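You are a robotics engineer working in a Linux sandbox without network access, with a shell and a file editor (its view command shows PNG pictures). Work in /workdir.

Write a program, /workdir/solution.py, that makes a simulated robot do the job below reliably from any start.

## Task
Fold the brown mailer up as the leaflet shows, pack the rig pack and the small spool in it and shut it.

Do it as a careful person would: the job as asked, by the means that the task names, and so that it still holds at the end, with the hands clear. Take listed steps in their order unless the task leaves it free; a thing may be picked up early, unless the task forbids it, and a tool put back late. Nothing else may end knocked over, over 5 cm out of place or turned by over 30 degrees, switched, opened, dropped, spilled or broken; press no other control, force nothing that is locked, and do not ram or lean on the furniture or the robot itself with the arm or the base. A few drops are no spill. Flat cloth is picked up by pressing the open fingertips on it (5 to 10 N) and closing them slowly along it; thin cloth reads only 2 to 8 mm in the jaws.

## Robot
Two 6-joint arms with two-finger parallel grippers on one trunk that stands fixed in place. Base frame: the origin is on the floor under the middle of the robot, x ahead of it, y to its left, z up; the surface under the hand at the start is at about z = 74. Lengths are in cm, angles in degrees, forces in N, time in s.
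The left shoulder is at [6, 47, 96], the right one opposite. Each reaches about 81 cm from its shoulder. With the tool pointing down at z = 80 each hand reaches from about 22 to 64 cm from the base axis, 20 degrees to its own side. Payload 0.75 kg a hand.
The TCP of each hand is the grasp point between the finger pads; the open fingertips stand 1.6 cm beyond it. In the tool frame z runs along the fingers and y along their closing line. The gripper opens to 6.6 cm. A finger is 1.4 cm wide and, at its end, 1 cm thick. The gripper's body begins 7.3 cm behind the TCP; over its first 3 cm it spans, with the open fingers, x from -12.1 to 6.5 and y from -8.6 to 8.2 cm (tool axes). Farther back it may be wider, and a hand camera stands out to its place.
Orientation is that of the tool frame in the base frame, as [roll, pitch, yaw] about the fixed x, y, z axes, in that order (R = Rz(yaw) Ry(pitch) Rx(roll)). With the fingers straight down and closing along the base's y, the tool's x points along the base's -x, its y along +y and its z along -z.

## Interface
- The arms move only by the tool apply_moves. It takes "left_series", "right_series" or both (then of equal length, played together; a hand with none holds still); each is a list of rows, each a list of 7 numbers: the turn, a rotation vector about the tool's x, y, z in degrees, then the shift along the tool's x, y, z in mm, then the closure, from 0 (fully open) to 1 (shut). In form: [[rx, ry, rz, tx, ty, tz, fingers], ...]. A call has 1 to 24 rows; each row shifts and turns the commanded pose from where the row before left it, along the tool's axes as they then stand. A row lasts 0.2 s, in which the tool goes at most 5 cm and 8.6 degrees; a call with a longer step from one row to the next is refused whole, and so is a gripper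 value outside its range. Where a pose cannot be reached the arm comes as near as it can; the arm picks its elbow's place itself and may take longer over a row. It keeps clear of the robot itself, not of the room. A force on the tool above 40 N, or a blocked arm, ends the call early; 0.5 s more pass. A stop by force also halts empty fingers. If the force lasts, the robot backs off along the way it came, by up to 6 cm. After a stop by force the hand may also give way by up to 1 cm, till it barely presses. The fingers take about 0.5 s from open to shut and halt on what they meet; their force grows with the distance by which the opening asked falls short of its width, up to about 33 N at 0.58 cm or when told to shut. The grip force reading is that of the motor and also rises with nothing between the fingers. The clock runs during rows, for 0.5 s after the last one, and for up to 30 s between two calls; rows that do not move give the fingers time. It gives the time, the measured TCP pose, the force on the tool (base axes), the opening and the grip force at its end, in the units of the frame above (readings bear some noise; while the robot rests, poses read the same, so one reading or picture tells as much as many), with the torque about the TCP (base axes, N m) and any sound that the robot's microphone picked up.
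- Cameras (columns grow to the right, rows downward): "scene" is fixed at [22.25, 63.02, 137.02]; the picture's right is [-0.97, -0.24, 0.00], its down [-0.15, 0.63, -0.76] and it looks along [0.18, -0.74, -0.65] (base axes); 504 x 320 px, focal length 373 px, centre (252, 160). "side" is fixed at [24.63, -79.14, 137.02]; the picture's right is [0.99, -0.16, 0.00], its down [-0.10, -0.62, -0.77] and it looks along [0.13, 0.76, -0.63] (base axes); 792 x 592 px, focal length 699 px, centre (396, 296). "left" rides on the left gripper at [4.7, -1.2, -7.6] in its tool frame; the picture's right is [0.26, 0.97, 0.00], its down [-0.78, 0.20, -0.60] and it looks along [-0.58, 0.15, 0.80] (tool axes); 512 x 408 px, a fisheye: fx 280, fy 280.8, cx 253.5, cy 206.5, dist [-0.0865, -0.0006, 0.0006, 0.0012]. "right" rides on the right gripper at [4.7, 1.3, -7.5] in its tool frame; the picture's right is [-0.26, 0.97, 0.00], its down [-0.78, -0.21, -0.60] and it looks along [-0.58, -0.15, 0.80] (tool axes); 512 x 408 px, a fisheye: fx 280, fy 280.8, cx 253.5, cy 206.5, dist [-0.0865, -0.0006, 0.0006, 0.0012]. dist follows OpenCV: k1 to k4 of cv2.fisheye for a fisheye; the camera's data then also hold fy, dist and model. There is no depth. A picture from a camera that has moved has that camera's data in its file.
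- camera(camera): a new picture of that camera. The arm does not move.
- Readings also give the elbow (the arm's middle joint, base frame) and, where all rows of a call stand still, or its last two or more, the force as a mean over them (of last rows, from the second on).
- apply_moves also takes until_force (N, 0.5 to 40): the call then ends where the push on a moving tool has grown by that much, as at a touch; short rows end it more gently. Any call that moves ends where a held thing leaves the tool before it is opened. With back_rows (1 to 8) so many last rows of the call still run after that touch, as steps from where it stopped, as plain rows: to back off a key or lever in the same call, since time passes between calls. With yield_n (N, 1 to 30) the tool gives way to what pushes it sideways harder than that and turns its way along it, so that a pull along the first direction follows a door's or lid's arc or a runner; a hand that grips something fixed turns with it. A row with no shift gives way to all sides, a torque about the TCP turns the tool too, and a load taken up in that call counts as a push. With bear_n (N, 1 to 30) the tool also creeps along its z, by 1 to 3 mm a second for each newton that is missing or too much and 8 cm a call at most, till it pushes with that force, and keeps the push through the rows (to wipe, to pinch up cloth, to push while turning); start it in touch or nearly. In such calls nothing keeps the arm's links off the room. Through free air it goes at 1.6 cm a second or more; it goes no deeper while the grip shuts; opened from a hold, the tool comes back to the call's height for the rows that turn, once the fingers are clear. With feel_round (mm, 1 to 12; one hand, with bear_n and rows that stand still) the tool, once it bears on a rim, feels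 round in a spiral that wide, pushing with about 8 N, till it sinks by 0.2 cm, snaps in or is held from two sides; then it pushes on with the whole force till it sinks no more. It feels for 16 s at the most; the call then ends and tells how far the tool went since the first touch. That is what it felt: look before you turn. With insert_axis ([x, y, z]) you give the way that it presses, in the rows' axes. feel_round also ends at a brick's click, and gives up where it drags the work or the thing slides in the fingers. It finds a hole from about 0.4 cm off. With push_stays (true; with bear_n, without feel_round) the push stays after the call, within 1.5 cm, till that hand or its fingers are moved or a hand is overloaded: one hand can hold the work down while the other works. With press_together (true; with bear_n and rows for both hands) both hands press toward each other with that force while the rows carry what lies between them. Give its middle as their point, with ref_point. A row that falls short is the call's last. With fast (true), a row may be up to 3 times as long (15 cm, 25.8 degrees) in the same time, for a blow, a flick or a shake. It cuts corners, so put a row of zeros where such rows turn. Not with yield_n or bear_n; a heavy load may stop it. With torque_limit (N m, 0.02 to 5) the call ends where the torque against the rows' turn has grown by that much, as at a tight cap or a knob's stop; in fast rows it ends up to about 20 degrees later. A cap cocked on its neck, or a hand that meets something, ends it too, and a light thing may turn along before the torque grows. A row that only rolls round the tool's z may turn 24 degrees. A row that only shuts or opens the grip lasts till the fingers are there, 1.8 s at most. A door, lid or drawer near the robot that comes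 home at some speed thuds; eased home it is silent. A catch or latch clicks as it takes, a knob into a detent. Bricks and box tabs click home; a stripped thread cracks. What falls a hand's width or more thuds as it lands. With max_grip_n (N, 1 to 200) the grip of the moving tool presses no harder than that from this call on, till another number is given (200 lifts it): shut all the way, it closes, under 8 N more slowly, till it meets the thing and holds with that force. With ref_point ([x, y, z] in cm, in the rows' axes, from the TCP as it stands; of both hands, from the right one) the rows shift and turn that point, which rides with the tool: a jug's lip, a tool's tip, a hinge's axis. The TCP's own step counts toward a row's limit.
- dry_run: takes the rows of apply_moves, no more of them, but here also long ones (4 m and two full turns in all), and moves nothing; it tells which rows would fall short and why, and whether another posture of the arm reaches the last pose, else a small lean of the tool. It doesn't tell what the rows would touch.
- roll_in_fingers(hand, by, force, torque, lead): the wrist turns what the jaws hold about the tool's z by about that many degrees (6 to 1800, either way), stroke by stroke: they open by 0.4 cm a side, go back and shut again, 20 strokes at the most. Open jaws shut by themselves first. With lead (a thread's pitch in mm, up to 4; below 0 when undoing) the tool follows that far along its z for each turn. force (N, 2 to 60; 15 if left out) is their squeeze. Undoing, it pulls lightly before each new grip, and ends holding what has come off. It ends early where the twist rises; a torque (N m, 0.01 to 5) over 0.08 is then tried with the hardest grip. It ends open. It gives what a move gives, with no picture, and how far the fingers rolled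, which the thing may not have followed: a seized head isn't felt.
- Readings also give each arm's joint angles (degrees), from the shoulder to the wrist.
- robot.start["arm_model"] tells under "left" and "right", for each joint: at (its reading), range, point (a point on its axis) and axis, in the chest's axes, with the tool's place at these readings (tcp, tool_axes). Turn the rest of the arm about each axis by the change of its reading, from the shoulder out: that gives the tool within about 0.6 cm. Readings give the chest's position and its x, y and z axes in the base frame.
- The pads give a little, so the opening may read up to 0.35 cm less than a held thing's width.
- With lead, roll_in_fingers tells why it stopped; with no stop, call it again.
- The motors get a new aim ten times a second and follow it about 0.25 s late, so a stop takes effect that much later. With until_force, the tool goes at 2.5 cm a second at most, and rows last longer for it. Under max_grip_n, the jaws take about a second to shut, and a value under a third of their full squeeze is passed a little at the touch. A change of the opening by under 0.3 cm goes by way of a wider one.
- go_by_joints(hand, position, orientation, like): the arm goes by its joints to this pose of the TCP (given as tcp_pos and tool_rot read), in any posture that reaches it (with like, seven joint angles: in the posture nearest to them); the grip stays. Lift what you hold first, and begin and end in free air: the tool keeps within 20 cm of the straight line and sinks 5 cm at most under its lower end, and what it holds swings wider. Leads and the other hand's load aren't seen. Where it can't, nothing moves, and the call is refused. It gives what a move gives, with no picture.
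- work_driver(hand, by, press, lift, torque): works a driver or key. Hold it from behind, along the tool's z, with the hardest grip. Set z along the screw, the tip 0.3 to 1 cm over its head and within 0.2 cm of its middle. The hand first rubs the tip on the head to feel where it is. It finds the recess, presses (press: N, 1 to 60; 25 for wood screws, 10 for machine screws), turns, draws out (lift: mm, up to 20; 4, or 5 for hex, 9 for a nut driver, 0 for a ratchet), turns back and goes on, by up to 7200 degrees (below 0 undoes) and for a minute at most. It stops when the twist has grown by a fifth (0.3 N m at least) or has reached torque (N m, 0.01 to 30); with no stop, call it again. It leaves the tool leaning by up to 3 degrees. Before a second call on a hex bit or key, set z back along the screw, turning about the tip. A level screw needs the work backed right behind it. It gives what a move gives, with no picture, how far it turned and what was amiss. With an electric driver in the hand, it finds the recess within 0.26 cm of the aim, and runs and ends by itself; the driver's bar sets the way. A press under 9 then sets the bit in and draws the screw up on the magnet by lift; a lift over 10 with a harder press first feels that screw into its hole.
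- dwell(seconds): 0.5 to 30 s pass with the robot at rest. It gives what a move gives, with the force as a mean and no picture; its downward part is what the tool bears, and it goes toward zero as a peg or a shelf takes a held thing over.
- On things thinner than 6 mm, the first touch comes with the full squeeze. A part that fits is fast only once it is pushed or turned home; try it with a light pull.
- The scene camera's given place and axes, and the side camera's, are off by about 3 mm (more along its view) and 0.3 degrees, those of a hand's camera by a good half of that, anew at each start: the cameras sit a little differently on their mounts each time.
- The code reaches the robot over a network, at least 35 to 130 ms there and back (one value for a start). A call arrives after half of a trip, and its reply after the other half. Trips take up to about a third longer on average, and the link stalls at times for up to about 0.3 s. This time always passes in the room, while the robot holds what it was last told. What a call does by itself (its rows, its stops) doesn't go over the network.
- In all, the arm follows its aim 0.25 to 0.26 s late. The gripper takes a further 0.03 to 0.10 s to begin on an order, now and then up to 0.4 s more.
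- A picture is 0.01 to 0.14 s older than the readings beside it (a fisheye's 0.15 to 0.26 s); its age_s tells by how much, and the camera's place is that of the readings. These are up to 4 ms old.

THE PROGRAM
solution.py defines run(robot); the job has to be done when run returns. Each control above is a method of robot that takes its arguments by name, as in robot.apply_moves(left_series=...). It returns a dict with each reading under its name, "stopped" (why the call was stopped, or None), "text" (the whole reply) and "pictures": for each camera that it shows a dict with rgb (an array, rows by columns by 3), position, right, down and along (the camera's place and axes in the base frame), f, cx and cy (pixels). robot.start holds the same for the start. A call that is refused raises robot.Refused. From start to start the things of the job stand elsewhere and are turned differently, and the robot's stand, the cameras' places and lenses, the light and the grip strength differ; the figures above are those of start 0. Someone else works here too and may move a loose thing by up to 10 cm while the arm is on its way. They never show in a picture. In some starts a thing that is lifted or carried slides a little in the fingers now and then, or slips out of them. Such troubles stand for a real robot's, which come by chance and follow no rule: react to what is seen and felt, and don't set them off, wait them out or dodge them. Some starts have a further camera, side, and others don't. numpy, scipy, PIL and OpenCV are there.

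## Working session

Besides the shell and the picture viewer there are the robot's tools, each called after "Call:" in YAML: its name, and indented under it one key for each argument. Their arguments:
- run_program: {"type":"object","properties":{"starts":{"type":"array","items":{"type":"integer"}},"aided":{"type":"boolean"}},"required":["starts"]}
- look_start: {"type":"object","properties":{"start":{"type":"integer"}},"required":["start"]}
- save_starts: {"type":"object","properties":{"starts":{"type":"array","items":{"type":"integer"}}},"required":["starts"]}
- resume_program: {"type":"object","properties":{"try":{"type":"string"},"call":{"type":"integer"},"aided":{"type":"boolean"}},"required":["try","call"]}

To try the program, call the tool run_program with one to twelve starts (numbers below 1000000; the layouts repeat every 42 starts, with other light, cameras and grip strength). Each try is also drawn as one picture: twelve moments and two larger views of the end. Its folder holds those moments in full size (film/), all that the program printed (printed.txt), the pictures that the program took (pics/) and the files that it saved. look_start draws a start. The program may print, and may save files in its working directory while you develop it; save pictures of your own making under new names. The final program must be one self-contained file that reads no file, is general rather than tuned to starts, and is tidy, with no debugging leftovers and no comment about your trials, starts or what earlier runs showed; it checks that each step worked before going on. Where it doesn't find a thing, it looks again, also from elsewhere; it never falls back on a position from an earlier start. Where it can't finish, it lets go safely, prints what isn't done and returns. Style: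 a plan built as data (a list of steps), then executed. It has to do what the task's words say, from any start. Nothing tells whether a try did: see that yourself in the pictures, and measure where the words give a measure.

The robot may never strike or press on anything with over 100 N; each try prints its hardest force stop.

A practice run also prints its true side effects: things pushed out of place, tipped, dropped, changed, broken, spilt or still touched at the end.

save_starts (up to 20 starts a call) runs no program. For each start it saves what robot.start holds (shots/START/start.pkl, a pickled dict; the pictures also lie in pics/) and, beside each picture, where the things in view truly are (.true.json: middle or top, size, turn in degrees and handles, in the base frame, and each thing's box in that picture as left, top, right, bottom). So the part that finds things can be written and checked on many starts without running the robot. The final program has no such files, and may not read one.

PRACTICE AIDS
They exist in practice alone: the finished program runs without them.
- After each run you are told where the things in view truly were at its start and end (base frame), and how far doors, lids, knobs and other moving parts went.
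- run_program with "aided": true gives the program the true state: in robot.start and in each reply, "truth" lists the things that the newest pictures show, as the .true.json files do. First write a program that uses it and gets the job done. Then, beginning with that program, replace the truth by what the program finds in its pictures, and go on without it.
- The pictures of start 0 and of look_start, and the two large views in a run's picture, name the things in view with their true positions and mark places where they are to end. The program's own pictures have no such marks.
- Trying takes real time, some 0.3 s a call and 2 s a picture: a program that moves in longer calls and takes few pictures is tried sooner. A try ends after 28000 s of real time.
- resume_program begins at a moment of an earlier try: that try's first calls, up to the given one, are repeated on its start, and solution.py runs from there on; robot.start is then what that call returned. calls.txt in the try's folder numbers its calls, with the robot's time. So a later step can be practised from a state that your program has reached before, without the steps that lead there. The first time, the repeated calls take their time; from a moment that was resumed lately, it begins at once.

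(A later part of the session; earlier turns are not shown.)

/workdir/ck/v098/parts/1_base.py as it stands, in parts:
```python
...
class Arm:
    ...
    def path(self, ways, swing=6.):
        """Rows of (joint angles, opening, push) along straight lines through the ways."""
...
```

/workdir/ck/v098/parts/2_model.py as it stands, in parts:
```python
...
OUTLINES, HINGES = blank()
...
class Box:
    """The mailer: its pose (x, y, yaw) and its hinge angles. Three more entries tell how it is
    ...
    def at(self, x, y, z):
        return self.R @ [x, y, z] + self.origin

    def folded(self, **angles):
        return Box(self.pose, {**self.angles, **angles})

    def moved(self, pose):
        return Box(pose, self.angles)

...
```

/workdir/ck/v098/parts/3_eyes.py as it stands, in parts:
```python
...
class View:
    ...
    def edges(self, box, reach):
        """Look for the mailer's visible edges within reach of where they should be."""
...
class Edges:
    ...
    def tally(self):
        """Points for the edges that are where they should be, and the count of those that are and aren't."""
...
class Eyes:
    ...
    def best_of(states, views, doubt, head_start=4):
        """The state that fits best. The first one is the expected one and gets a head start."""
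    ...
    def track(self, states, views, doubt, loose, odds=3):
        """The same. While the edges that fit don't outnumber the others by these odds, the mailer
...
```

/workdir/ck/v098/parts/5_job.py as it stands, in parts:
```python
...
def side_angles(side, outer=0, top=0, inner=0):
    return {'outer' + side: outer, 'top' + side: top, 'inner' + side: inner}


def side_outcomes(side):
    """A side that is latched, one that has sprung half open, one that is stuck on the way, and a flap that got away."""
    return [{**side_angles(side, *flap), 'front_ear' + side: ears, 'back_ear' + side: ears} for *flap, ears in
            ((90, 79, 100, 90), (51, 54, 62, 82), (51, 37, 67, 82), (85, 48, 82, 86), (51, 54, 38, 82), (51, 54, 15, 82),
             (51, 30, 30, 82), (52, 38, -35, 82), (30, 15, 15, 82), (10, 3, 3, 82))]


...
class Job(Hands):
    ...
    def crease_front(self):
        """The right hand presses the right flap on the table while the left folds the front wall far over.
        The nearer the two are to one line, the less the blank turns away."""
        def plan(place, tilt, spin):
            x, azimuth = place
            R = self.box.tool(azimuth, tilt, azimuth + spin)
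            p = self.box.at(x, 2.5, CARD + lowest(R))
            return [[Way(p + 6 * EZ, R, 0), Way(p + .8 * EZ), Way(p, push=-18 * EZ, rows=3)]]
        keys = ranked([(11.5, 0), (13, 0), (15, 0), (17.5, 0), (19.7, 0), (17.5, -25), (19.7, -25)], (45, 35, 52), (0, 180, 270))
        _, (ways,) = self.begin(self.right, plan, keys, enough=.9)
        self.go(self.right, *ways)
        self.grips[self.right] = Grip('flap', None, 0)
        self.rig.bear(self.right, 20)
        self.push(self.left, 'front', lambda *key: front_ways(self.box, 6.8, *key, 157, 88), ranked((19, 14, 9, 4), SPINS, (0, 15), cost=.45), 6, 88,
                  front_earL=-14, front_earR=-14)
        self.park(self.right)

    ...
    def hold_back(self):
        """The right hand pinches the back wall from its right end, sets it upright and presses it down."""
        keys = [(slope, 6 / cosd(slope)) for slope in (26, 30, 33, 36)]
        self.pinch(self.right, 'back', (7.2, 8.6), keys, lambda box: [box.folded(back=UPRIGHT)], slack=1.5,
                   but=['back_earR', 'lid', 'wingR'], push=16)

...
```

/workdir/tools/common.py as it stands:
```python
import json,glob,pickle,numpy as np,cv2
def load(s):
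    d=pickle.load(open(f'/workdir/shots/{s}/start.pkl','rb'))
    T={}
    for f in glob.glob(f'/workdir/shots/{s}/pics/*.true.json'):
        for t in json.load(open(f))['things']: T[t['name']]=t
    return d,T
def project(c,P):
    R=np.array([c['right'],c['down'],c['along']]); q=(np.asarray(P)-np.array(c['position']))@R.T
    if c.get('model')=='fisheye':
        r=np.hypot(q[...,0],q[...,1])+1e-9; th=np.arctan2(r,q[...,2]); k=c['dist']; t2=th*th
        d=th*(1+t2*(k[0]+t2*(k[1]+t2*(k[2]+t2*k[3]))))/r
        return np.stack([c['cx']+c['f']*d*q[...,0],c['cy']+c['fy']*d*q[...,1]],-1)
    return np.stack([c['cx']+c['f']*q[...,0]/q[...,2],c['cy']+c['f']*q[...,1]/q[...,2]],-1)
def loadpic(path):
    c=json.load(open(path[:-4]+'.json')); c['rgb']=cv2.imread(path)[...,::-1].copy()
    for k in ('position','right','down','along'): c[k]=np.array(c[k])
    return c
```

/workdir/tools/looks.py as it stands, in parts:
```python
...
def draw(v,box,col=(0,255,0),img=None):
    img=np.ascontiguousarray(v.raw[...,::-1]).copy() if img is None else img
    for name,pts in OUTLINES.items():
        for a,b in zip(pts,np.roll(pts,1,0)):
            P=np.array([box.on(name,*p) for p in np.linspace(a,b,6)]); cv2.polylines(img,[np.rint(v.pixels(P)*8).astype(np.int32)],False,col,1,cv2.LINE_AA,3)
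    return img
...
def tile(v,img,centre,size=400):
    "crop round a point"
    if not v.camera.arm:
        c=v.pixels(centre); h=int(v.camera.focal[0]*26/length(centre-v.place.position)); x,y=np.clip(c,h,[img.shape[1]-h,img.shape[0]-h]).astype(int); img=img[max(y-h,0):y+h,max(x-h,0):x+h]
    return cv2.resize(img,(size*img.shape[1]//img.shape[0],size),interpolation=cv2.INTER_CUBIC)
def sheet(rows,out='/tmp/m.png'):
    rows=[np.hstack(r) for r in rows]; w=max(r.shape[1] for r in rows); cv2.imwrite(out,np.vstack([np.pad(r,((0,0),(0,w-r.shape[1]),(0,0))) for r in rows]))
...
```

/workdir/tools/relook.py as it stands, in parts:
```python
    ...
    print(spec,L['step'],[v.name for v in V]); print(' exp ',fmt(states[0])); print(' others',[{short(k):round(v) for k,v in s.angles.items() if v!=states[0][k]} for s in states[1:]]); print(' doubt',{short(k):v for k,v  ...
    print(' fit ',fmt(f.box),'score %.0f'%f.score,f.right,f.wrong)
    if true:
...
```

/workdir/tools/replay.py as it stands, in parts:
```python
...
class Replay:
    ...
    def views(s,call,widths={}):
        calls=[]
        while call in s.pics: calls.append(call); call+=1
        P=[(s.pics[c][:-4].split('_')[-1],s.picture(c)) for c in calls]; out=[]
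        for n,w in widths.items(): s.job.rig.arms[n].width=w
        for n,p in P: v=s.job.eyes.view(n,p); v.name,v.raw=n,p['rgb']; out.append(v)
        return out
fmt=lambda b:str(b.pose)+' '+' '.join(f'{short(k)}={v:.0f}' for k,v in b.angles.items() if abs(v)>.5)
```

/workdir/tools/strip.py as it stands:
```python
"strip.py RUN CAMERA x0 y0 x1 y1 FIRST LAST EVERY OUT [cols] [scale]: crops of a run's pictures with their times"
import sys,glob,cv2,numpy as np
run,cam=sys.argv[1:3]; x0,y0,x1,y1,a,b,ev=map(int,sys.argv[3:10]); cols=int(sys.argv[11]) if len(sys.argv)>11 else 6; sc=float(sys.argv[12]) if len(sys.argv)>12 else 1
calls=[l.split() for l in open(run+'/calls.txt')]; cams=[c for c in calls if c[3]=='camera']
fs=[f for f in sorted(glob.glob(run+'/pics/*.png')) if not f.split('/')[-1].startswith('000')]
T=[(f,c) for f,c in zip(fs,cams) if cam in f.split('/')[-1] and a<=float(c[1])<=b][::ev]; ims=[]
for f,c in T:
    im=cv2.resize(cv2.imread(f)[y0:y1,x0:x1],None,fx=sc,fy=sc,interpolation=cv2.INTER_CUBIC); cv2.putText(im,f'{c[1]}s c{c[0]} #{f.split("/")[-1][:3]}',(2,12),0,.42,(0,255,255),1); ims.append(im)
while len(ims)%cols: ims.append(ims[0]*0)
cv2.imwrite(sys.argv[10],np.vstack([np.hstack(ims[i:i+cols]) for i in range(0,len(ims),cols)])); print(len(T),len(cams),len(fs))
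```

```bash
cd /workdir; export OMP_NUM_THREADS=1; cat tools/looks.py | head -40; awk '$2>=325 && $2<=600' runs/099_start136/calls.txt | awk '{printf "%s:%s:%s  ", $1,$2,substr($4,1,3)}'; echo; awk '$2>=410 && $2<=690' runs/099_start129/calls.txt | awk '{printf "%s:%s:%s  ", $1,$2,substr($4,1,3)}'; python tools/strip.py runs/099_start129 right 0 0 512 408 436 690 1 view/a.png 4 .9
```

```text
import sys,glob,pickle,os; sys.path[:0]=['/workdir','/workdir/tools']
from harness import *
from common import loadpic
def files(run): return sorted(f for f in glob.glob(f'{run}/pics/*.png') if not os.path.basename(f).startswith('000'))
def picfiles(run,L):
    F=files(run)
    if 'nth' in L: return F[L['nth']-len(L['pics']):L['nth']]
    calls=[int(l.split()[0]) for l in open(run+'/calls.txt') if l.split()[-1]=='camera']
    for shift in (0,1,2,3):
        try: out=[F[calls.index(c-shift)] for c,_ in L['pics']]
        except ValueError: continue
        if all(f.endswith(n+'.png') for f,(_,n) in zip(out,L['pics'])): return out
class Rb: pass
CACHE={}
def views(run,L):
    out=[]
    for f,(_,n) in zip(picfiles(run,L),L['pics']):
        pic=loadpic(f); cam=Camera(pic,L['arms'].get(n)); e,cam.table,cam.table_share=L['cameras'][n]; cam.errors[:]=e
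        if (run,n) in CACHE and not os.environ.get('OLD'): cam.table=CACHE[run,n]
        elif (cam.table[0]-cam.table[2])/cam.table.sum()>.06 and not os.environ.get('OLD'):
            c=np.vstack([cv2.imread(g)[::8,::8,::-1].reshape(-1,3) for g in files(run) if g.endswith(n+'.png')][::3]).astype(np.float32); c=c[(c.sum(1)>200)&(c.sum(1)<480)]
            cam.table=CACHE.setdefault((run,n),np.median(c[(c[:,0]-c[:,2])/c.sum(1)<.03],0)) if (run,n) not in CACHE else CACHE[run,n]
        out.append(View(pic,cam,L['arms'].values())); out[-1].name=n; out[-1].raw=pic['rgb']
    return out
def draw(v,box,col=(0,255,0),img=None):
    img=np.ascontiguousarray(v.raw[...,::-1]).copy() if img is None else img
    for name,pts in OUTLINES.items():
        for a,b in zip(pts,np.roll(pts,1,0)):
            P=np.array([box.on(name,*p) for p in np.linspace(a,b,6)]); cv2.polylines(img,[np.rint(v.pixels(P)*8).astype(np.int32)],False,col,1,cv2.LINE_AA,3)
    return img
def load_look(spec):
    r,s,n=spec.split(':'); run=f'/workdir/runs/{int(r):03d}_start{s}'
    f=(glob.glob(f'{run}/look_{int(n):03d}.pkl')+glob.glob(f'{run}/item_{int(n):03d}.pkl'))[0]; return run,pickle.load(open(f,'rb'))
def tile(v,img,centre,size=400):
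    "crop round a point"
    if not v.camera.arm:
        c=v.pixels(centre); h=int(v.camera.focal[0]*26/length(centre-v.place.position)); x,y=np.clip(c,h,[img.shape[1]-h,img.shape[0]-h]).astype(int); img=img[max(y-h,0):y+h,max(x-h,0):x+h]
    return cv2.resize(img,(size*img.shape[1]//img.shape[0],size),interpolation=cv2.INTER_CUBIC)
def sheet(rows,out='/tmp/m.png'):
    rows=[np.hstack(r) for r in rows]; w=max(r.shape[1] for r in rows); cv2.imwrite(out,np.vstack([np.pad(r,((0,0),(0,w-r.shape[1]),(0,0))) for r in rows]))
223:325.5:app  224:326.7:app  225:326.8:cam  226:327.0:cam  227:327.1:cam  228:327.2:cam  229:331.5:app  230:335.1:dwe  231:337.6:app  232:337.7:cam  233:337.8:cam  234:338.0:cam  235:338.1:cam  236:343.7:app  237:343.8:cam  238:343.9:cam  239:344.1:cam  240:344.2:cam  241:348.6:app  242:352.2:dwe  243:354.7:app  244:354.8:cam  245:354.9:cam  246:355.2:cam  247:355.3:cam  248:366.9:app  249:369.1:app  250:369.1:cam  251:369.2:cam  252:369.4:cam  253:369.6:cam  254:371.8:app  255:373.4:dwe  256:375.2:app  257:375.3:cam  258:375.4:cam  259:375.6:cam  260:375.7:cam  261:383.1:app  262:383.9:app  263:384.0:cam  264:384.1:cam  265:384.4:cam  266:384.5:cam  267:386.2:app  268:387.6:app  269:389.0:app  270:394.5:app  271:395.7:app  272:397.1:app  273:399.5:app  274:401.9:app  275:402.0:cam  276:402.1:cam  277:402.3:cam  278:402.4:cam  279:407.2:app  280:407.3:cam  281:407.4:cam  282:407.6:cam  283:407.7:cam  284:411.4:app  285:411.5:cam  286:411.6:cam  287:411.9:cam  288:412.0:cam  289:415.8:app  290:420.9:app  291:422.3:app  292:422.4:cam  293:422.5:cam  294:422.6:cam  295:425.1:app  296:426.5:app  297:427.7:app  298:430.5:app  299:435.5:app  300:435.6:cam  301:435.8:cam  302:435.9:cam  303:436.1:cam  304:446.4:app  305:449.9:dwe  306:452.4:app  307:452.4:cam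  308:452.6:cam  309:452.8:cam  310:452.9:cam  311:458.5:app  312:458.6:cam  313:458.7:cam  314:458.8:cam  315:458.9:cam  316:462.7:app  317:464.3:app  318:465.6:app  319:466.7:app  320:469.2:app  321:469.2:cam  322:469.4:cam  323:469.6:cam  324:469.7:cam  325:478.4:app  326:479.2:go_  327:480.2:app  328:486.1:app  329:488.6:app  330:489.4:go_  331:490.4:app  332:490.5:cam  333:490.6:cam  334:490.8:cam  335:492.5:app  336:493.9:app  337:495.1:app  338:500.4:app  339:500.5:cam  340:500.6:cam  341:500.8:cam  342:500.9:cam  343:524.1:app  344:527.7:dwe  345:530.1:app  346:530.2:cam  347:530.3:cam  348:530.5:cam  349:530.6:cam  350:557.0:app  351:557.1:cam  352:557.2:cam  353:557.4:cam  354:557.5:cam  355:562.6:app  356:565.5:app  357:567.4:app  358:569.0:app  359:571.4:app  360:572.6:app  361:575.9:app  362:577.4:app  363:579.8:app  364:582.2:app  365:584.6:app  366:587.0:app  367:590.0:app  368:593.1:app  369:595.5:app  370:595.6:cam  371:595.7:cam  372:595.9:cam  373:596.0:cam  
264:412.8:app  265:412.9:cam  266:413.1:cam  267:413.3:cam  268:413.5:cam  269:417.1:app  270:417.2:cam  271:417.4:cam  272:417.6:cam  273:417.7:cam  274:421.9:app  275:427.2:app  276:432.9:app  277:434.7:app  278:434.8:cam  279:435.0:cam  280:435.2:cam  281:437.8:app  282:439.2:app  283:440.5:app  284:443.1:app  285:447.4:app  286:447.5:cam  287:447.7:cam  288:447.9:cam  289:448.0:cam  290:453.3:app  291:456.9:dwe  292:459.4:app  293:459.5:cam  294:459.7:cam  295:459.9:cam  296:460.1:cam  297:467.9:app  298:468.0:cam  299:468.1:cam  300:468.3:cam  301:468.5:cam  302:473.0:app  303:476.6:dwe  304:479.1:app  305:479.2:cam  306:479.4:cam  307:479.5:cam  308:479.8:cam  309:513.8:app  310:515.3:app  311:522.2:app  312:522.4:cam  313:522.5:cam  314:522.8:cam  315:522.9:cam  316:527.4:app  317:531.0:dwe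  318:533.5:app  319:533.6:cam  320:533.8:cam  321:534.0:cam  322:534.2:cam  323:540.6:app  324:542.3:app  325:546.7:app  326:546.8:cam  327:547.0:cam  328:547.2:cam  329:547.4:cam  330:549.4:app  331:552.4:app  332:554.3:app  333:556.0:app  334:558.5:app  335:559.7:app  336:563.1:app  337:564.5:app  338:567.1:app  339:569.6:app  340:571.4:app  341:573.9:app  342:576.9:app  343:578.4:app  344:579.4:go_  345:581.7:app  346:584.1:app  347:584.2:cam  348:584.4:cam  349:584.6:cam  350:584.7:cam  351:593.7:app  352:595.4:app  353:595.6:cam  354:595.8:cam  355:596.0:cam  356:597.7:app  357:599.2:app  358:600.5:app  359:632.3:app  360:635.2:app  361:637.7:app  362:637.8:cam  363:638.0:cam  364:638.2:cam  365:639.9:app  366:640.1:cam  367:640.2:cam  368:640.5:cam  369:642.2:app  370:643.7:app  371:644.9:app  372:676.4:app  373:678.9:app  374:679.0:cam  375:679.2:cam  376:679.4:cam  377:685.5:app  8 190 190
```

View /workdir/view/a.png

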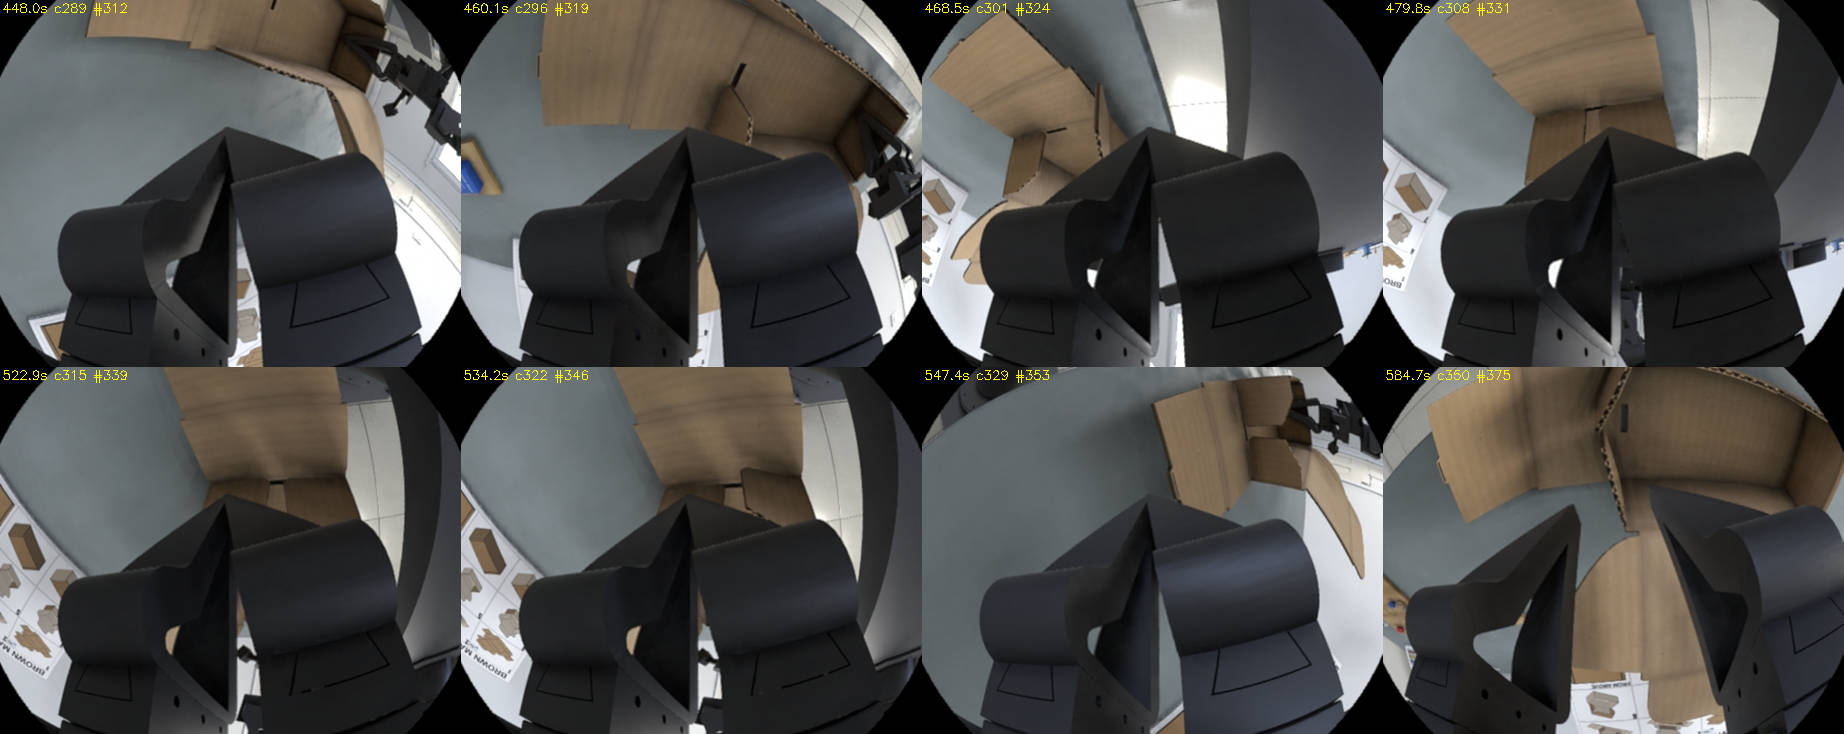

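View /workdir/view/b.png

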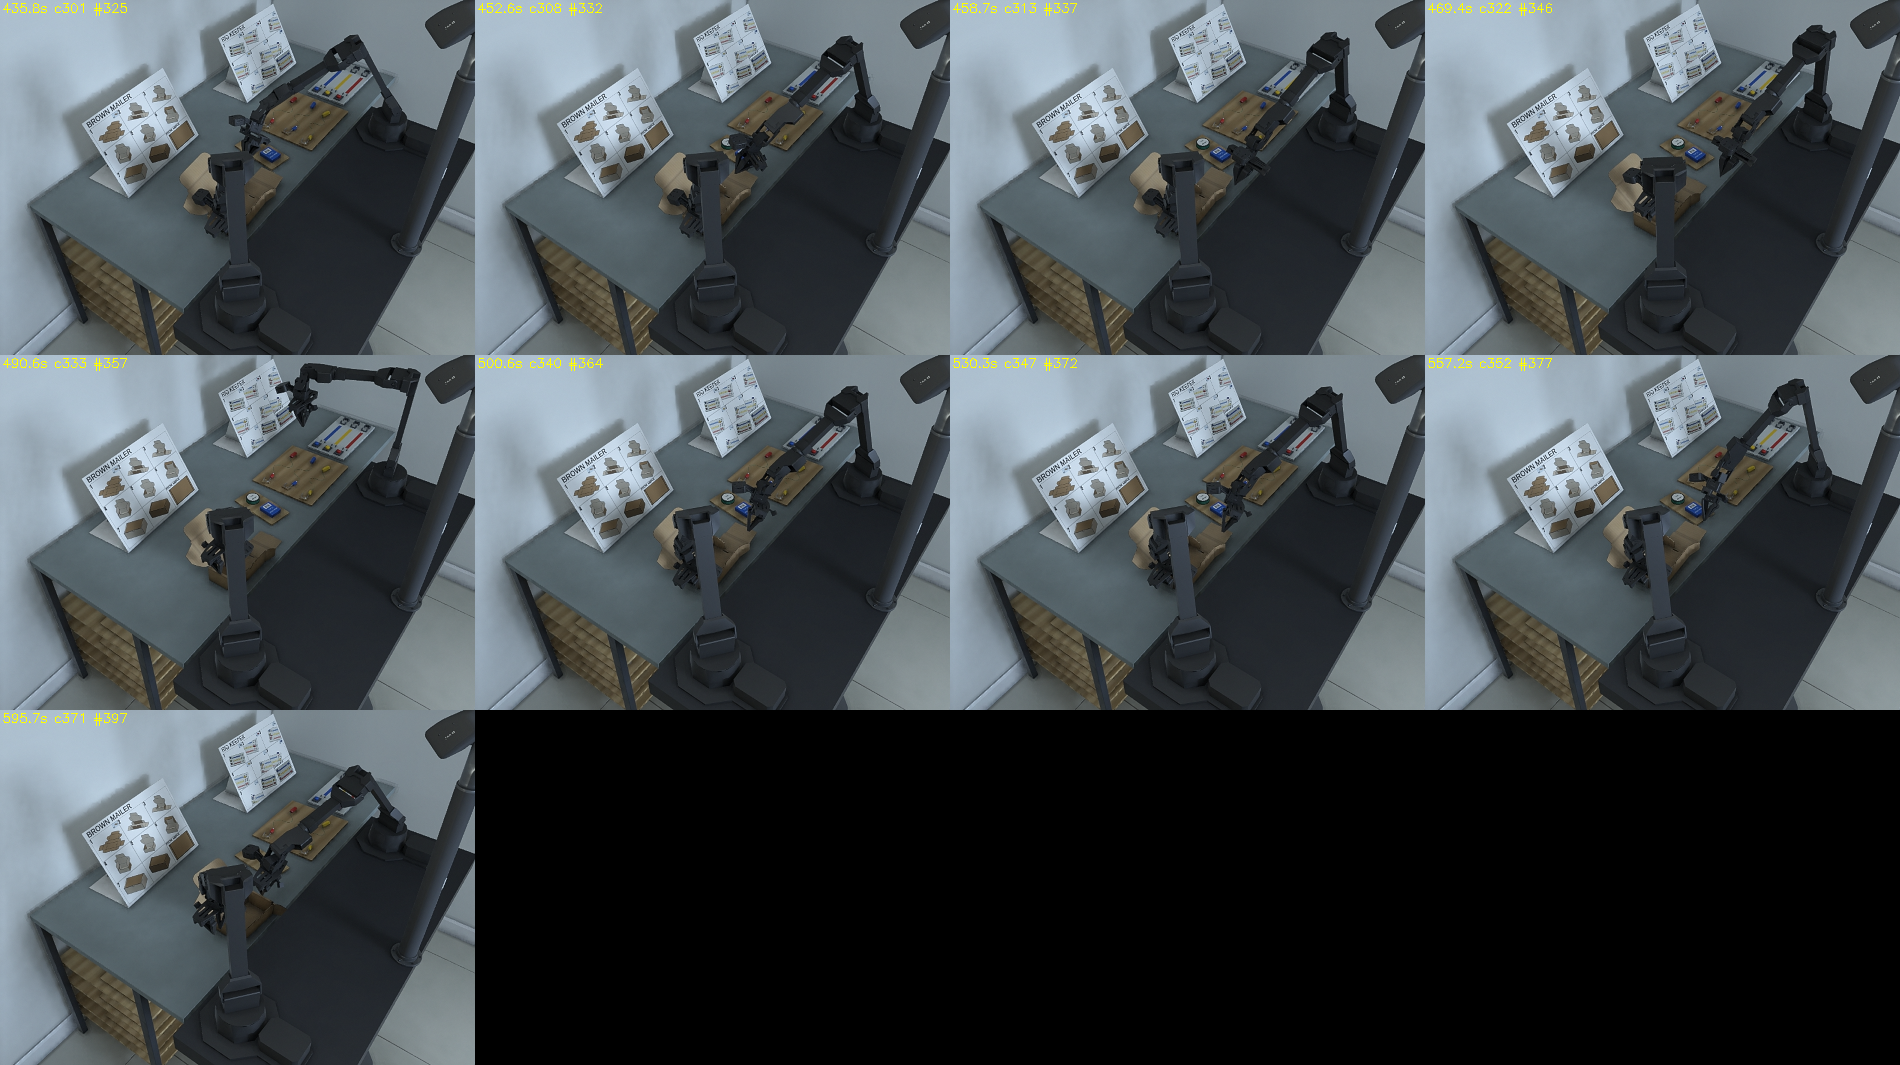

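```bash
cd /workdir; export OMP_NUM_THREADS=1; cat > /tmp/r136.py <<'E'
import sys; sys.path[:0]=['/workdir','/workdir/tools']
from replay import *
import time
np.set_printoptions(precision=1,suppress=True,linewidth=200)
r=Replay('099_start136'); e=r.job.eyes
settled={**side_outcomes('L')[0], **side_angles('L',90,91,88)}
base=Box((32,13,-90),dict(front=86,back=86,lid=-46,wingR=22,back_earR=88,front_earR=-14,tip=10,outerR=0,**settled))
rows=[]
def look(call,box,others,widths,odds=3):
    V=r.views(call,widths)
    oth=[box.folded(**a) for a in others if max(abs(box[n]-a[n]) for n in a)>7]
    doubt={'x':1,'y':1,'yaw':3,**{n:3 for n in HINGES if box[n]},**{n:8 for a in others for n in a}}
    t=time.time(); f=e.track([box]+oth,V,doubt,[n for n in HINGES if n not in settled],odds)
    print(call,fmt(f.box),'score %.0f'%f.score,f.right,f.wrong,'%.1fs'%(time.time()-t))
    for a in (-14,0,14,30,50,70,86):
        g=e.best_of([f.box.folded(front_earR=a)],V,{**doubt,'front_earR':8},0); print('   ',a,'->%.0f'%g.box['front_earR'],'front %.0f'%g.box['front'],'score %.0f'%g.score,g.right,g.wrong,[v.edges(g.box,.45).tally() for v in V])
    rows.append([tile(v,draw(v,f.box),f.box.at(0,0,4),360) for v in V])
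    return f.box
W=dict(left=1.,right=0)
b=look(312,base,[],W)
rng=lambda n,lo,hi:[{n:a} for a in np.arange(lo,hi+1,14)]
b=look(321,b.folded(front_earR=86,tip=0),rng('front_earR',b['front_earR'],99)+rng('back_earR',74,102),dict(left=3,right=0),6)
b=look(332,b,[],dict(left=3.4,right=0))
b=look(339,b.folded(tip=10),[],W)
b=look(346,b.folded(front_earR=86),rng('front_earR',b['front_earR'],99)+rng('back_earR',74,102),W)
sheet(rows,'view/a.png')
E
python /tmp/r136.py
```

```text
312 [ 31.9  13.  -90.6] front=85 back=88 lid=-50 tuck=-2 beL=90 beR=85 feL=85 feR=-17 oL=90 oR=1 tL=92 iL=87 wL=3 wR=23 tip=10 score 251 261.0 102.0 13.7s
    -14 ->-17 front 85 score 227 261.0 102.0 [array([107.3,  96. ,  16. ]), array([61.3, 75. , 26. ]), array([-13.6,  11. ,  39. ]), array([30.9, 62. , 44. ])]
    0 ->-16 front 85 score 227 262.0 100.0 [array([110.3,  97. ,  14. ]), array([60.3, 75. , 27. ]), array([-13.6,  11. ,  39. ]), array([29.9, 61. , 44. ])]
    14 ->13 front 85 score 206 255.0 104.0 [array([106.3,  95. ,  16. ]), array([48., 70., 31.]), array([-13.6,  11. ,  39. ]), array([30.1, 62. , 40. ])]
    30 ->32 front 85 score 220 256.0 100.0 [array([107.3,  96. ,  16. ]), array([54.3, 70. , 31. ]), array([-16.6,  10. ,  41. ]), array([35.7, 63. , 39. ])]
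    50 ->47 front 85 score 218 259.0 101.0 [array([108.3,  98. ,  17. ]), array([53.1, 70. , 31. ]), array([-14.2,  11. ,  39. ]), array([31.5, 63. , 39. ])]
    70 ->76 front 85 score 228 260.0 98.0 [array([111.3, 100. ,  16. ]), array([53.1, 70. , 31. ]), array([-16.2,  10. ,  40. ]), array([34.7, 62. , 39. ])]
    86 ->78 front 85 score 230 259.0 98.0 [array([111.2,  99. ,  16. ]), array([54.9, 70. , 31. ]), array([-17.2,  10. ,  41. ]), array([36.9, 63. , 39. ])]
321 [ 32.3  12.8 -90. ] front=87 back=87 lid=-47 tuck=-4 beL=83 beR=87 feL=83 feR=-16 oL=90 oR=1 tL=86 tR=1 iL=93 wL=-1 wR=25 score 421 327.0 53.0 18.0s
    -14 ->-16 front 87 score 384 327.0 64.0 [array([121.6, 115. ,  21. ]), array([99.4, 96. ,  2. ]), array([63.9, 39. , 21. ]), array([63.9, 54. , 24. ])]
    0 ->-15 front 87 score 383 328.0 65.0 [array([122.5, 115. ,  21. ]), array([99.4, 96. ,  2. ]), array([66.9, 39. , 18. ]), array([61.1, 54. , 25. ])]
    14 ->18 front 87 score 357 320.0 72.0 [array([122.6, 115. ,  20. ]), array([85.9, 92. ,  7. ]), array([67.7, 39. , 19. ]), array([48.8, 54. , 28. ])]
    30 ->24 front 87 score 367 322.0 66.0 [array([124.1, 115. ,  20. ]), array([85.6, 92. ,  7. ]), array([68.1, 39. , 18. ]), array([50.6, 55. , 26. ])]
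    50 ->27 front 88 score 373 321.0 60.0 [array([123., 114.,  21.]), array([88.3, 92. ,  7. ]), array([68.9, 40. , 20. ]), array([54.4, 55. , 27. ])]
    70 ->83 front 88 score 373 319.0 68.0 [array([120.5, 114. ,  22. ]), array([92.2, 93. ,  8. ]), array([63.7, 39. , 26. ]), array([58.4, 53. , 27. ])]
    86 ->88 front 88 score 374 319.0 68.0 [array([119.6, 114. ,  22. ]), array([92.2, 93. ,  8. ]), array([62.6, 39. , 25. ]), array([63.9, 57. , 24. ])]
332 [ 32.4  12.9 -90.1] front=87 back=89 lid=-50 tuck=-4 beL=85 beR=89 feL=84 feR=-17 oL=91 oR=1 tL=87 iL=93 wR=25 score 332 279.0 59.0 0.2s
    -14 ->-17 front 87 score 331 284.0 56.0 [array([ 78.9, 105. ,  39. ]), array([102.9,  94. ,   1. ]), array([150.2,  81. ,  16. ])]
    0 ->-16 front 87 score 328 282.0 55.0 [array([ 77.4, 105. ,  39. ]), array([101.,  93.,   1.]), array([157.8,  84. ,  12. ])]
    14 ->-1 front 87 score 300 270.0 71.0 [array([ 80., 106.,  38.]), array([87.1, 89. , 10. ]), array([133.5,  69. ,  24. ])]
    30 ->21 front 87 score 296 268.0 64.0 [array([ 78.3, 105. ,  39. ]), array([89.1, 90. ,  6. ]), array([129.1,  66. ,  20. ])]
    50 ->43 front 88 score 295 263.0 64.0 [array([ 75.1, 106. ,  42. ]), array([90.3, 90. ,  6. ]), array([128.3,  61. ,  20. ])]
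    70 ->73 front 88 score 300 266.0 63.0 [array([ 72.3, 106. ,  43. ]), array([92.6, 89. ,  6. ]), array([134.9,  66. ,  16. ])]
    86 ->89 front 88 score 307 269.0 61.0 [array([ 76., 106.,  42.]), array([92.6, 89. ,  6. ]), array([136.7,  67. ,  17. ])]
339 [ 32.3  13.1 -90.2] front=86 back=87 lid=-46 tuck=-5 beL=84 beR=91 feL=80 feR=-19 oL=88 oR=-3 tL=83 tR=4 iL=90 wL=2 wR=30 tip=10 score 159 210.0 142.0 15.2s
    -14 ->-19 front 86 score 131 208.0 143.0 [array([54.4, 65. , 19. ]), array([54.9, 71. , 29. ]), array([32.6, 26. , 15. ]), array([-2.6, 35. , 64. ])]
    0 ->-18 front 86 score 134 208.0 140.0 [array([55., 65., 19.]), array([53.9, 70. , 29. ]), array([34.6, 26. , 13. ]), array([-3.5, 37. , 66. ])]
    14 ->4 front 86 score 103 191.0 146.0 [array([54.4, 65. , 19. ]), array([43.4, 71. , 36. ]), array([15.,  9., 18.]), array([-4., 36., 58.])]
    30 ->26 front 87 score 112 187.0 141.0 [array([54.1, 65. , 19. ]), array([48., 70., 34.]), array([10.3,  8. , 19. ]), array([ 2.1, 36. , 57. ])]
    50 ->49 front 87 score 112 181.0 133.0 [array([54.1, 65. , 19. ]), array([48.4, 71. , 34. ]), array([ 4.7,  2. , 18. ]), array([ 8.4, 38. , 53. ])]
    70 ->87 front 87 score 117 180.0 132.0 [array([54.1, 65. , 19. ]), array([49.8, 70. , 34. ]), array([ 5.3,  1. , 17. ]), array([14.4, 38. , 53. ])]
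    86 ->92 front 87 score 121 179.0 131.0 [array([54.1, 65. , 19. ]), array([52.5, 70. , 34. ]), array([ 3.5,  1. , 17. ]), array([14.9, 39. , 52. ])]
346 [ 32.1  13.1 -90.6] front=88 back=85 lid=-43 tuck=-5 beL=82 beR=90 feL=77 feR=96 oL=87 oR=-1 tL=82 tR=3 iL=90 iR=-2 wL=2 wR=35 tip=10 score 162 189.0 123.0 24.2s
    -14 ->-20 front 86 score 157 220.0 136.0 [array([57.1, 64. , 18. ]), array([55.3, 74. , 31. ]), array([24.1, 21. , 17. ]), array([13.6, 47. , 58. ])]
    0 ->-19 front 87 score 147 218.0 137.0 [array([58.1, 64. , 17. ]), array([56.3, 75. , 31. ]), array([24.1, 21. , 17. ]), array([15.2, 47. , 57. ])]
    14 ->2 front 87 score 114 197.0 143.0 [array([58.1, 64. , 17. ]), array([40.3, 71. , 40. ]), array([19.1, 11. , 15. ]), array([ 0.1, 42. , 59. ])]
    30 ->24 front 87 score 117 192.0 128.0 [array([59.4, 64. , 16. ]), array([43.3, 71. , 34. ]), array([ 9.3,  7. , 16. ]), array([ 5.7, 43. , 52. ])]
    50 ->54 front 88 score 132 187.0 121.0 [array([60.2, 64. , 14. ]), array([47.4, 71. , 35. ]), array([ 2.1,  0. , 15. ]), array([14.6, 44. , 51. ])]
    70 ->87 front 88 score 139 188.0 122.0 [array([60.5, 64. , 14. ]), array([49., 70., 36.]), array([ 1.5,  0. , 15. ]), array([19.4, 44. , 51. ])]
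    86 ->94 front 88 score 138 187.0 122.0 [array([59.5, 64. , 15. ]), array([53.7, 71. , 35. ]), array([ 1.4,  0. , 16. ]), array([20.2, 45. , 50. ])]
```

View /workdir/view/a.png

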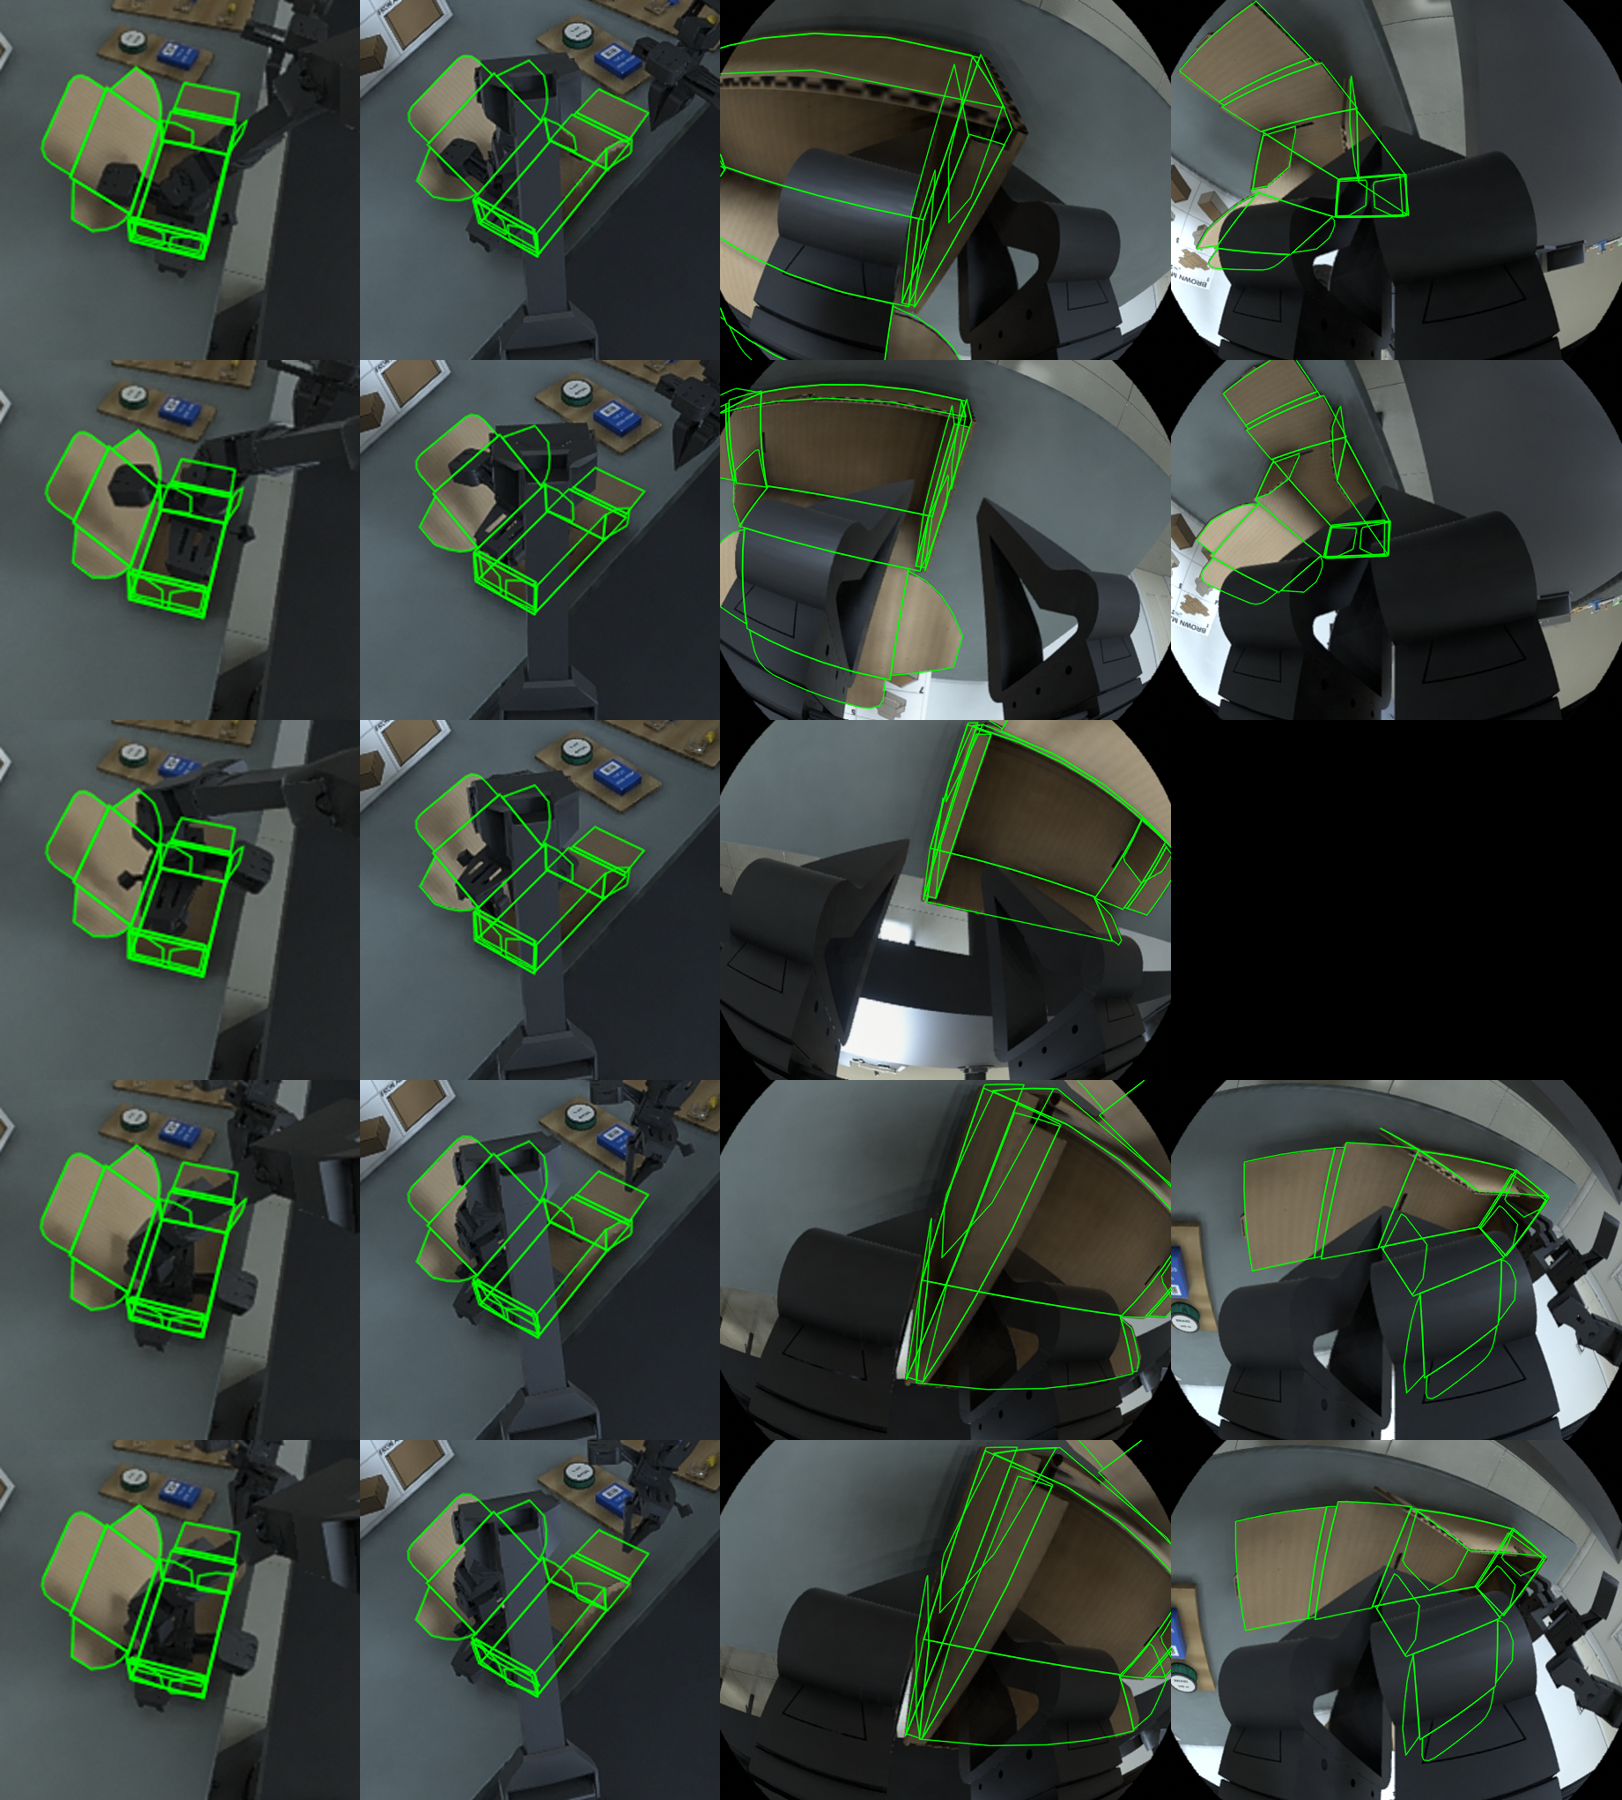

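```bash
cd /workdir; export OMP_NUM_THREADS=1; cat > /tmp/r129.py <<'E'
import sys; sys.path[:0]=['/workdir','/workdir/tools']
from replay import *
import time, pickle
np.set_printoptions(precision=1,suppress=True,linewidth=200)
r=Replay('099_start129'); e=r.job.eyes
settled={**side_outcomes('L')[0], **side_angles('L',90,91,88)}
base=Box((32,13,-90),dict(front=86,back=86,lid=-46,wingR=22,back_earR=86,front_earR=-14,tip=10,outerR=0,**settled))
rows=[]; out={}
def look(call,box,others,widths,odds=3,probe=()):
    V=r.views(call,widths); box=box.folded(**settled)
    oth=[box.folded(**a) for a in others if max(abs(box[n]-a[n]) for n in a)>7]
    doubt={'x':1,'y':1,'yaw':3,**{n:3 for n in HINGES if box[n]},**{n:8 for a in others for n in a}}
    t=time.time(); f=e.track([box]+oth,V,doubt,[n for n in HINGES if n not in settled],odds)
    print(call,fmt(f.box),'score %.0f'%f.score,f.right,f.wrong,'%.1fs'%(time.time()-t))
    for n in probe:
      for a in (55,70,86):
        g=e.best_of([f.box.folded(**{n:a})],V,{**doubt,n:8},0); print('   ',n,a,'->%.0f'%g.box[n],'score %.0f'%g.score,g.right,g.wrong)
    rows.append([tile(v,draw(v,f.box),f.box.at(0,0,4),360) for v in V]); out[call]=f.box.pose,f.box.angles
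    return f.box
W=dict(left=1.,right=0)
rng=lambda n,lo,hi:[{n:a} for a in np.arange(lo,hi+1,14)]
b=look(293,base,rng('back_earR',0,99),W)
b=look(298,b,[],W)
b=look(305,b.folded(front_earR=86),rng('front_earR',-14,99)+rng('back_earR',b['back_earR']-14,b['back_earR']+14),W,probe=['back_earR'])
b=look(312,b,[],W)
b=look(319,b.folded(back_earR=86),rng('back_earR',b['back_earR'],99)+rng('front_earR',b['front_earR']-14,b['front_earR']+14),W,probe=['front_earR'])
b=look(326,b,[],W,probe=['front_earR'])
b=look(347,b.folded(tip=0,**side_outcomes('R')[0]).moved((31,9.5,-92)),side_outcomes('R'),dict(left=3,right=3))
b=look(353,b,[],dict(left=3.4,right=3))
b=look(362,b,[],dict(left=3.4,right=3))
pickle.dump(out,open('/tmp/s129.pkl','wb'))
sheet(rows[2:7],'view/a.png')
E
python /tmp/r129.py
```

```text
293 [ 31.9  13.1 -89.7] front=88 back=86 lid=-43 beL=90 beR=79 feL=90 feR=-15 oL=90 tL=89 iL=89 wR=23 tip=10 score 456 365.0 21.0 1.6s
298 [ 32.1  13.2 -90.1] front=86 back=90 lid=-46 beL=90 beR=79 feL=90 feR=-17 oL=90 tL=90 iL=87 wR=23 tip=10 score 414 303.0 21.0 0.3s
305 [ 31.7  13.1 -90.7] front=85 back=88 lid=-44 beL=90 beR=78 feL=90 feR=67 oL=90 tL=91 iL=89 wR=24 tip=10 score 361 299.0 4.0 2.5s
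    back_earR 55 ->74 score 352 298.0 5.0
    back_earR 70 ->76 score 352 295.0 6.0
    back_earR 86 ->80 score 356 298.0 5.0
312 [  29.8   13.  -102.5] front=85 back=88 lid=-45 beL=90 beR=80 feL=90 feR=68 oL=90 tL=89 iL=86 wR=23 tip=10 score 269 234.0 15.0 1.0s
319 [  29.8   12.9 -102.8] front=85 back=88 lid=-44 beL=90 beR=85 feL=90 feR=63 oL=89 tL=90 iL=86 wR=20 tip=10 score 278 241.0 11.0 0.7s
    front_earR 55 ->64 score 268 233.0 16.0
    front_earR 70 ->66 score 273 238.0 14.0
    front_earR 86 ->68 score 270 236.0 14.0
326 [ 31.9  13.1 -89.9] front=85 back=88 lid=-45 beL=90 beR=84 feL=90 feR=62 oL=90 tL=90 iL=88 wR=20 tip=10 score 687 465.0 10.0 0.7s
    front_earR 55 ->60 score 683 465.0 10.0
    front_earR 70 ->61 score 682 465.0 10.0
    front_earR 86 ->63 score 681 465.0 10.0
347 [  31.7   10.5 -106.7] front=89 back=92 lid=-43 beL=90 beR=78 feL=90 feR=73 oL=90 oR=5 tL=89 tR=20 iL=87 iR=16 wR=21 score 462 340.0 32.0 2.3s
353 [  31.8   10.5 -106.9] front=89 back=94 lid=-47 beL=90 beR=74 feL=90 feR=73 oL=90 oR=6 tL=92 tR=20 iL=88 iR=15 wR=20 score 360 277.0 21.0 0.2s
362 [ 32.   13.2 -90.3] front=90 back=94 lid=-49 beL=86 beR=72 feL=90 feR=73 oL=91 oR=6 tL=92 tR=20 iL=89 iR=15 wR=21 score 350 283.0 16.0 1.0s
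```

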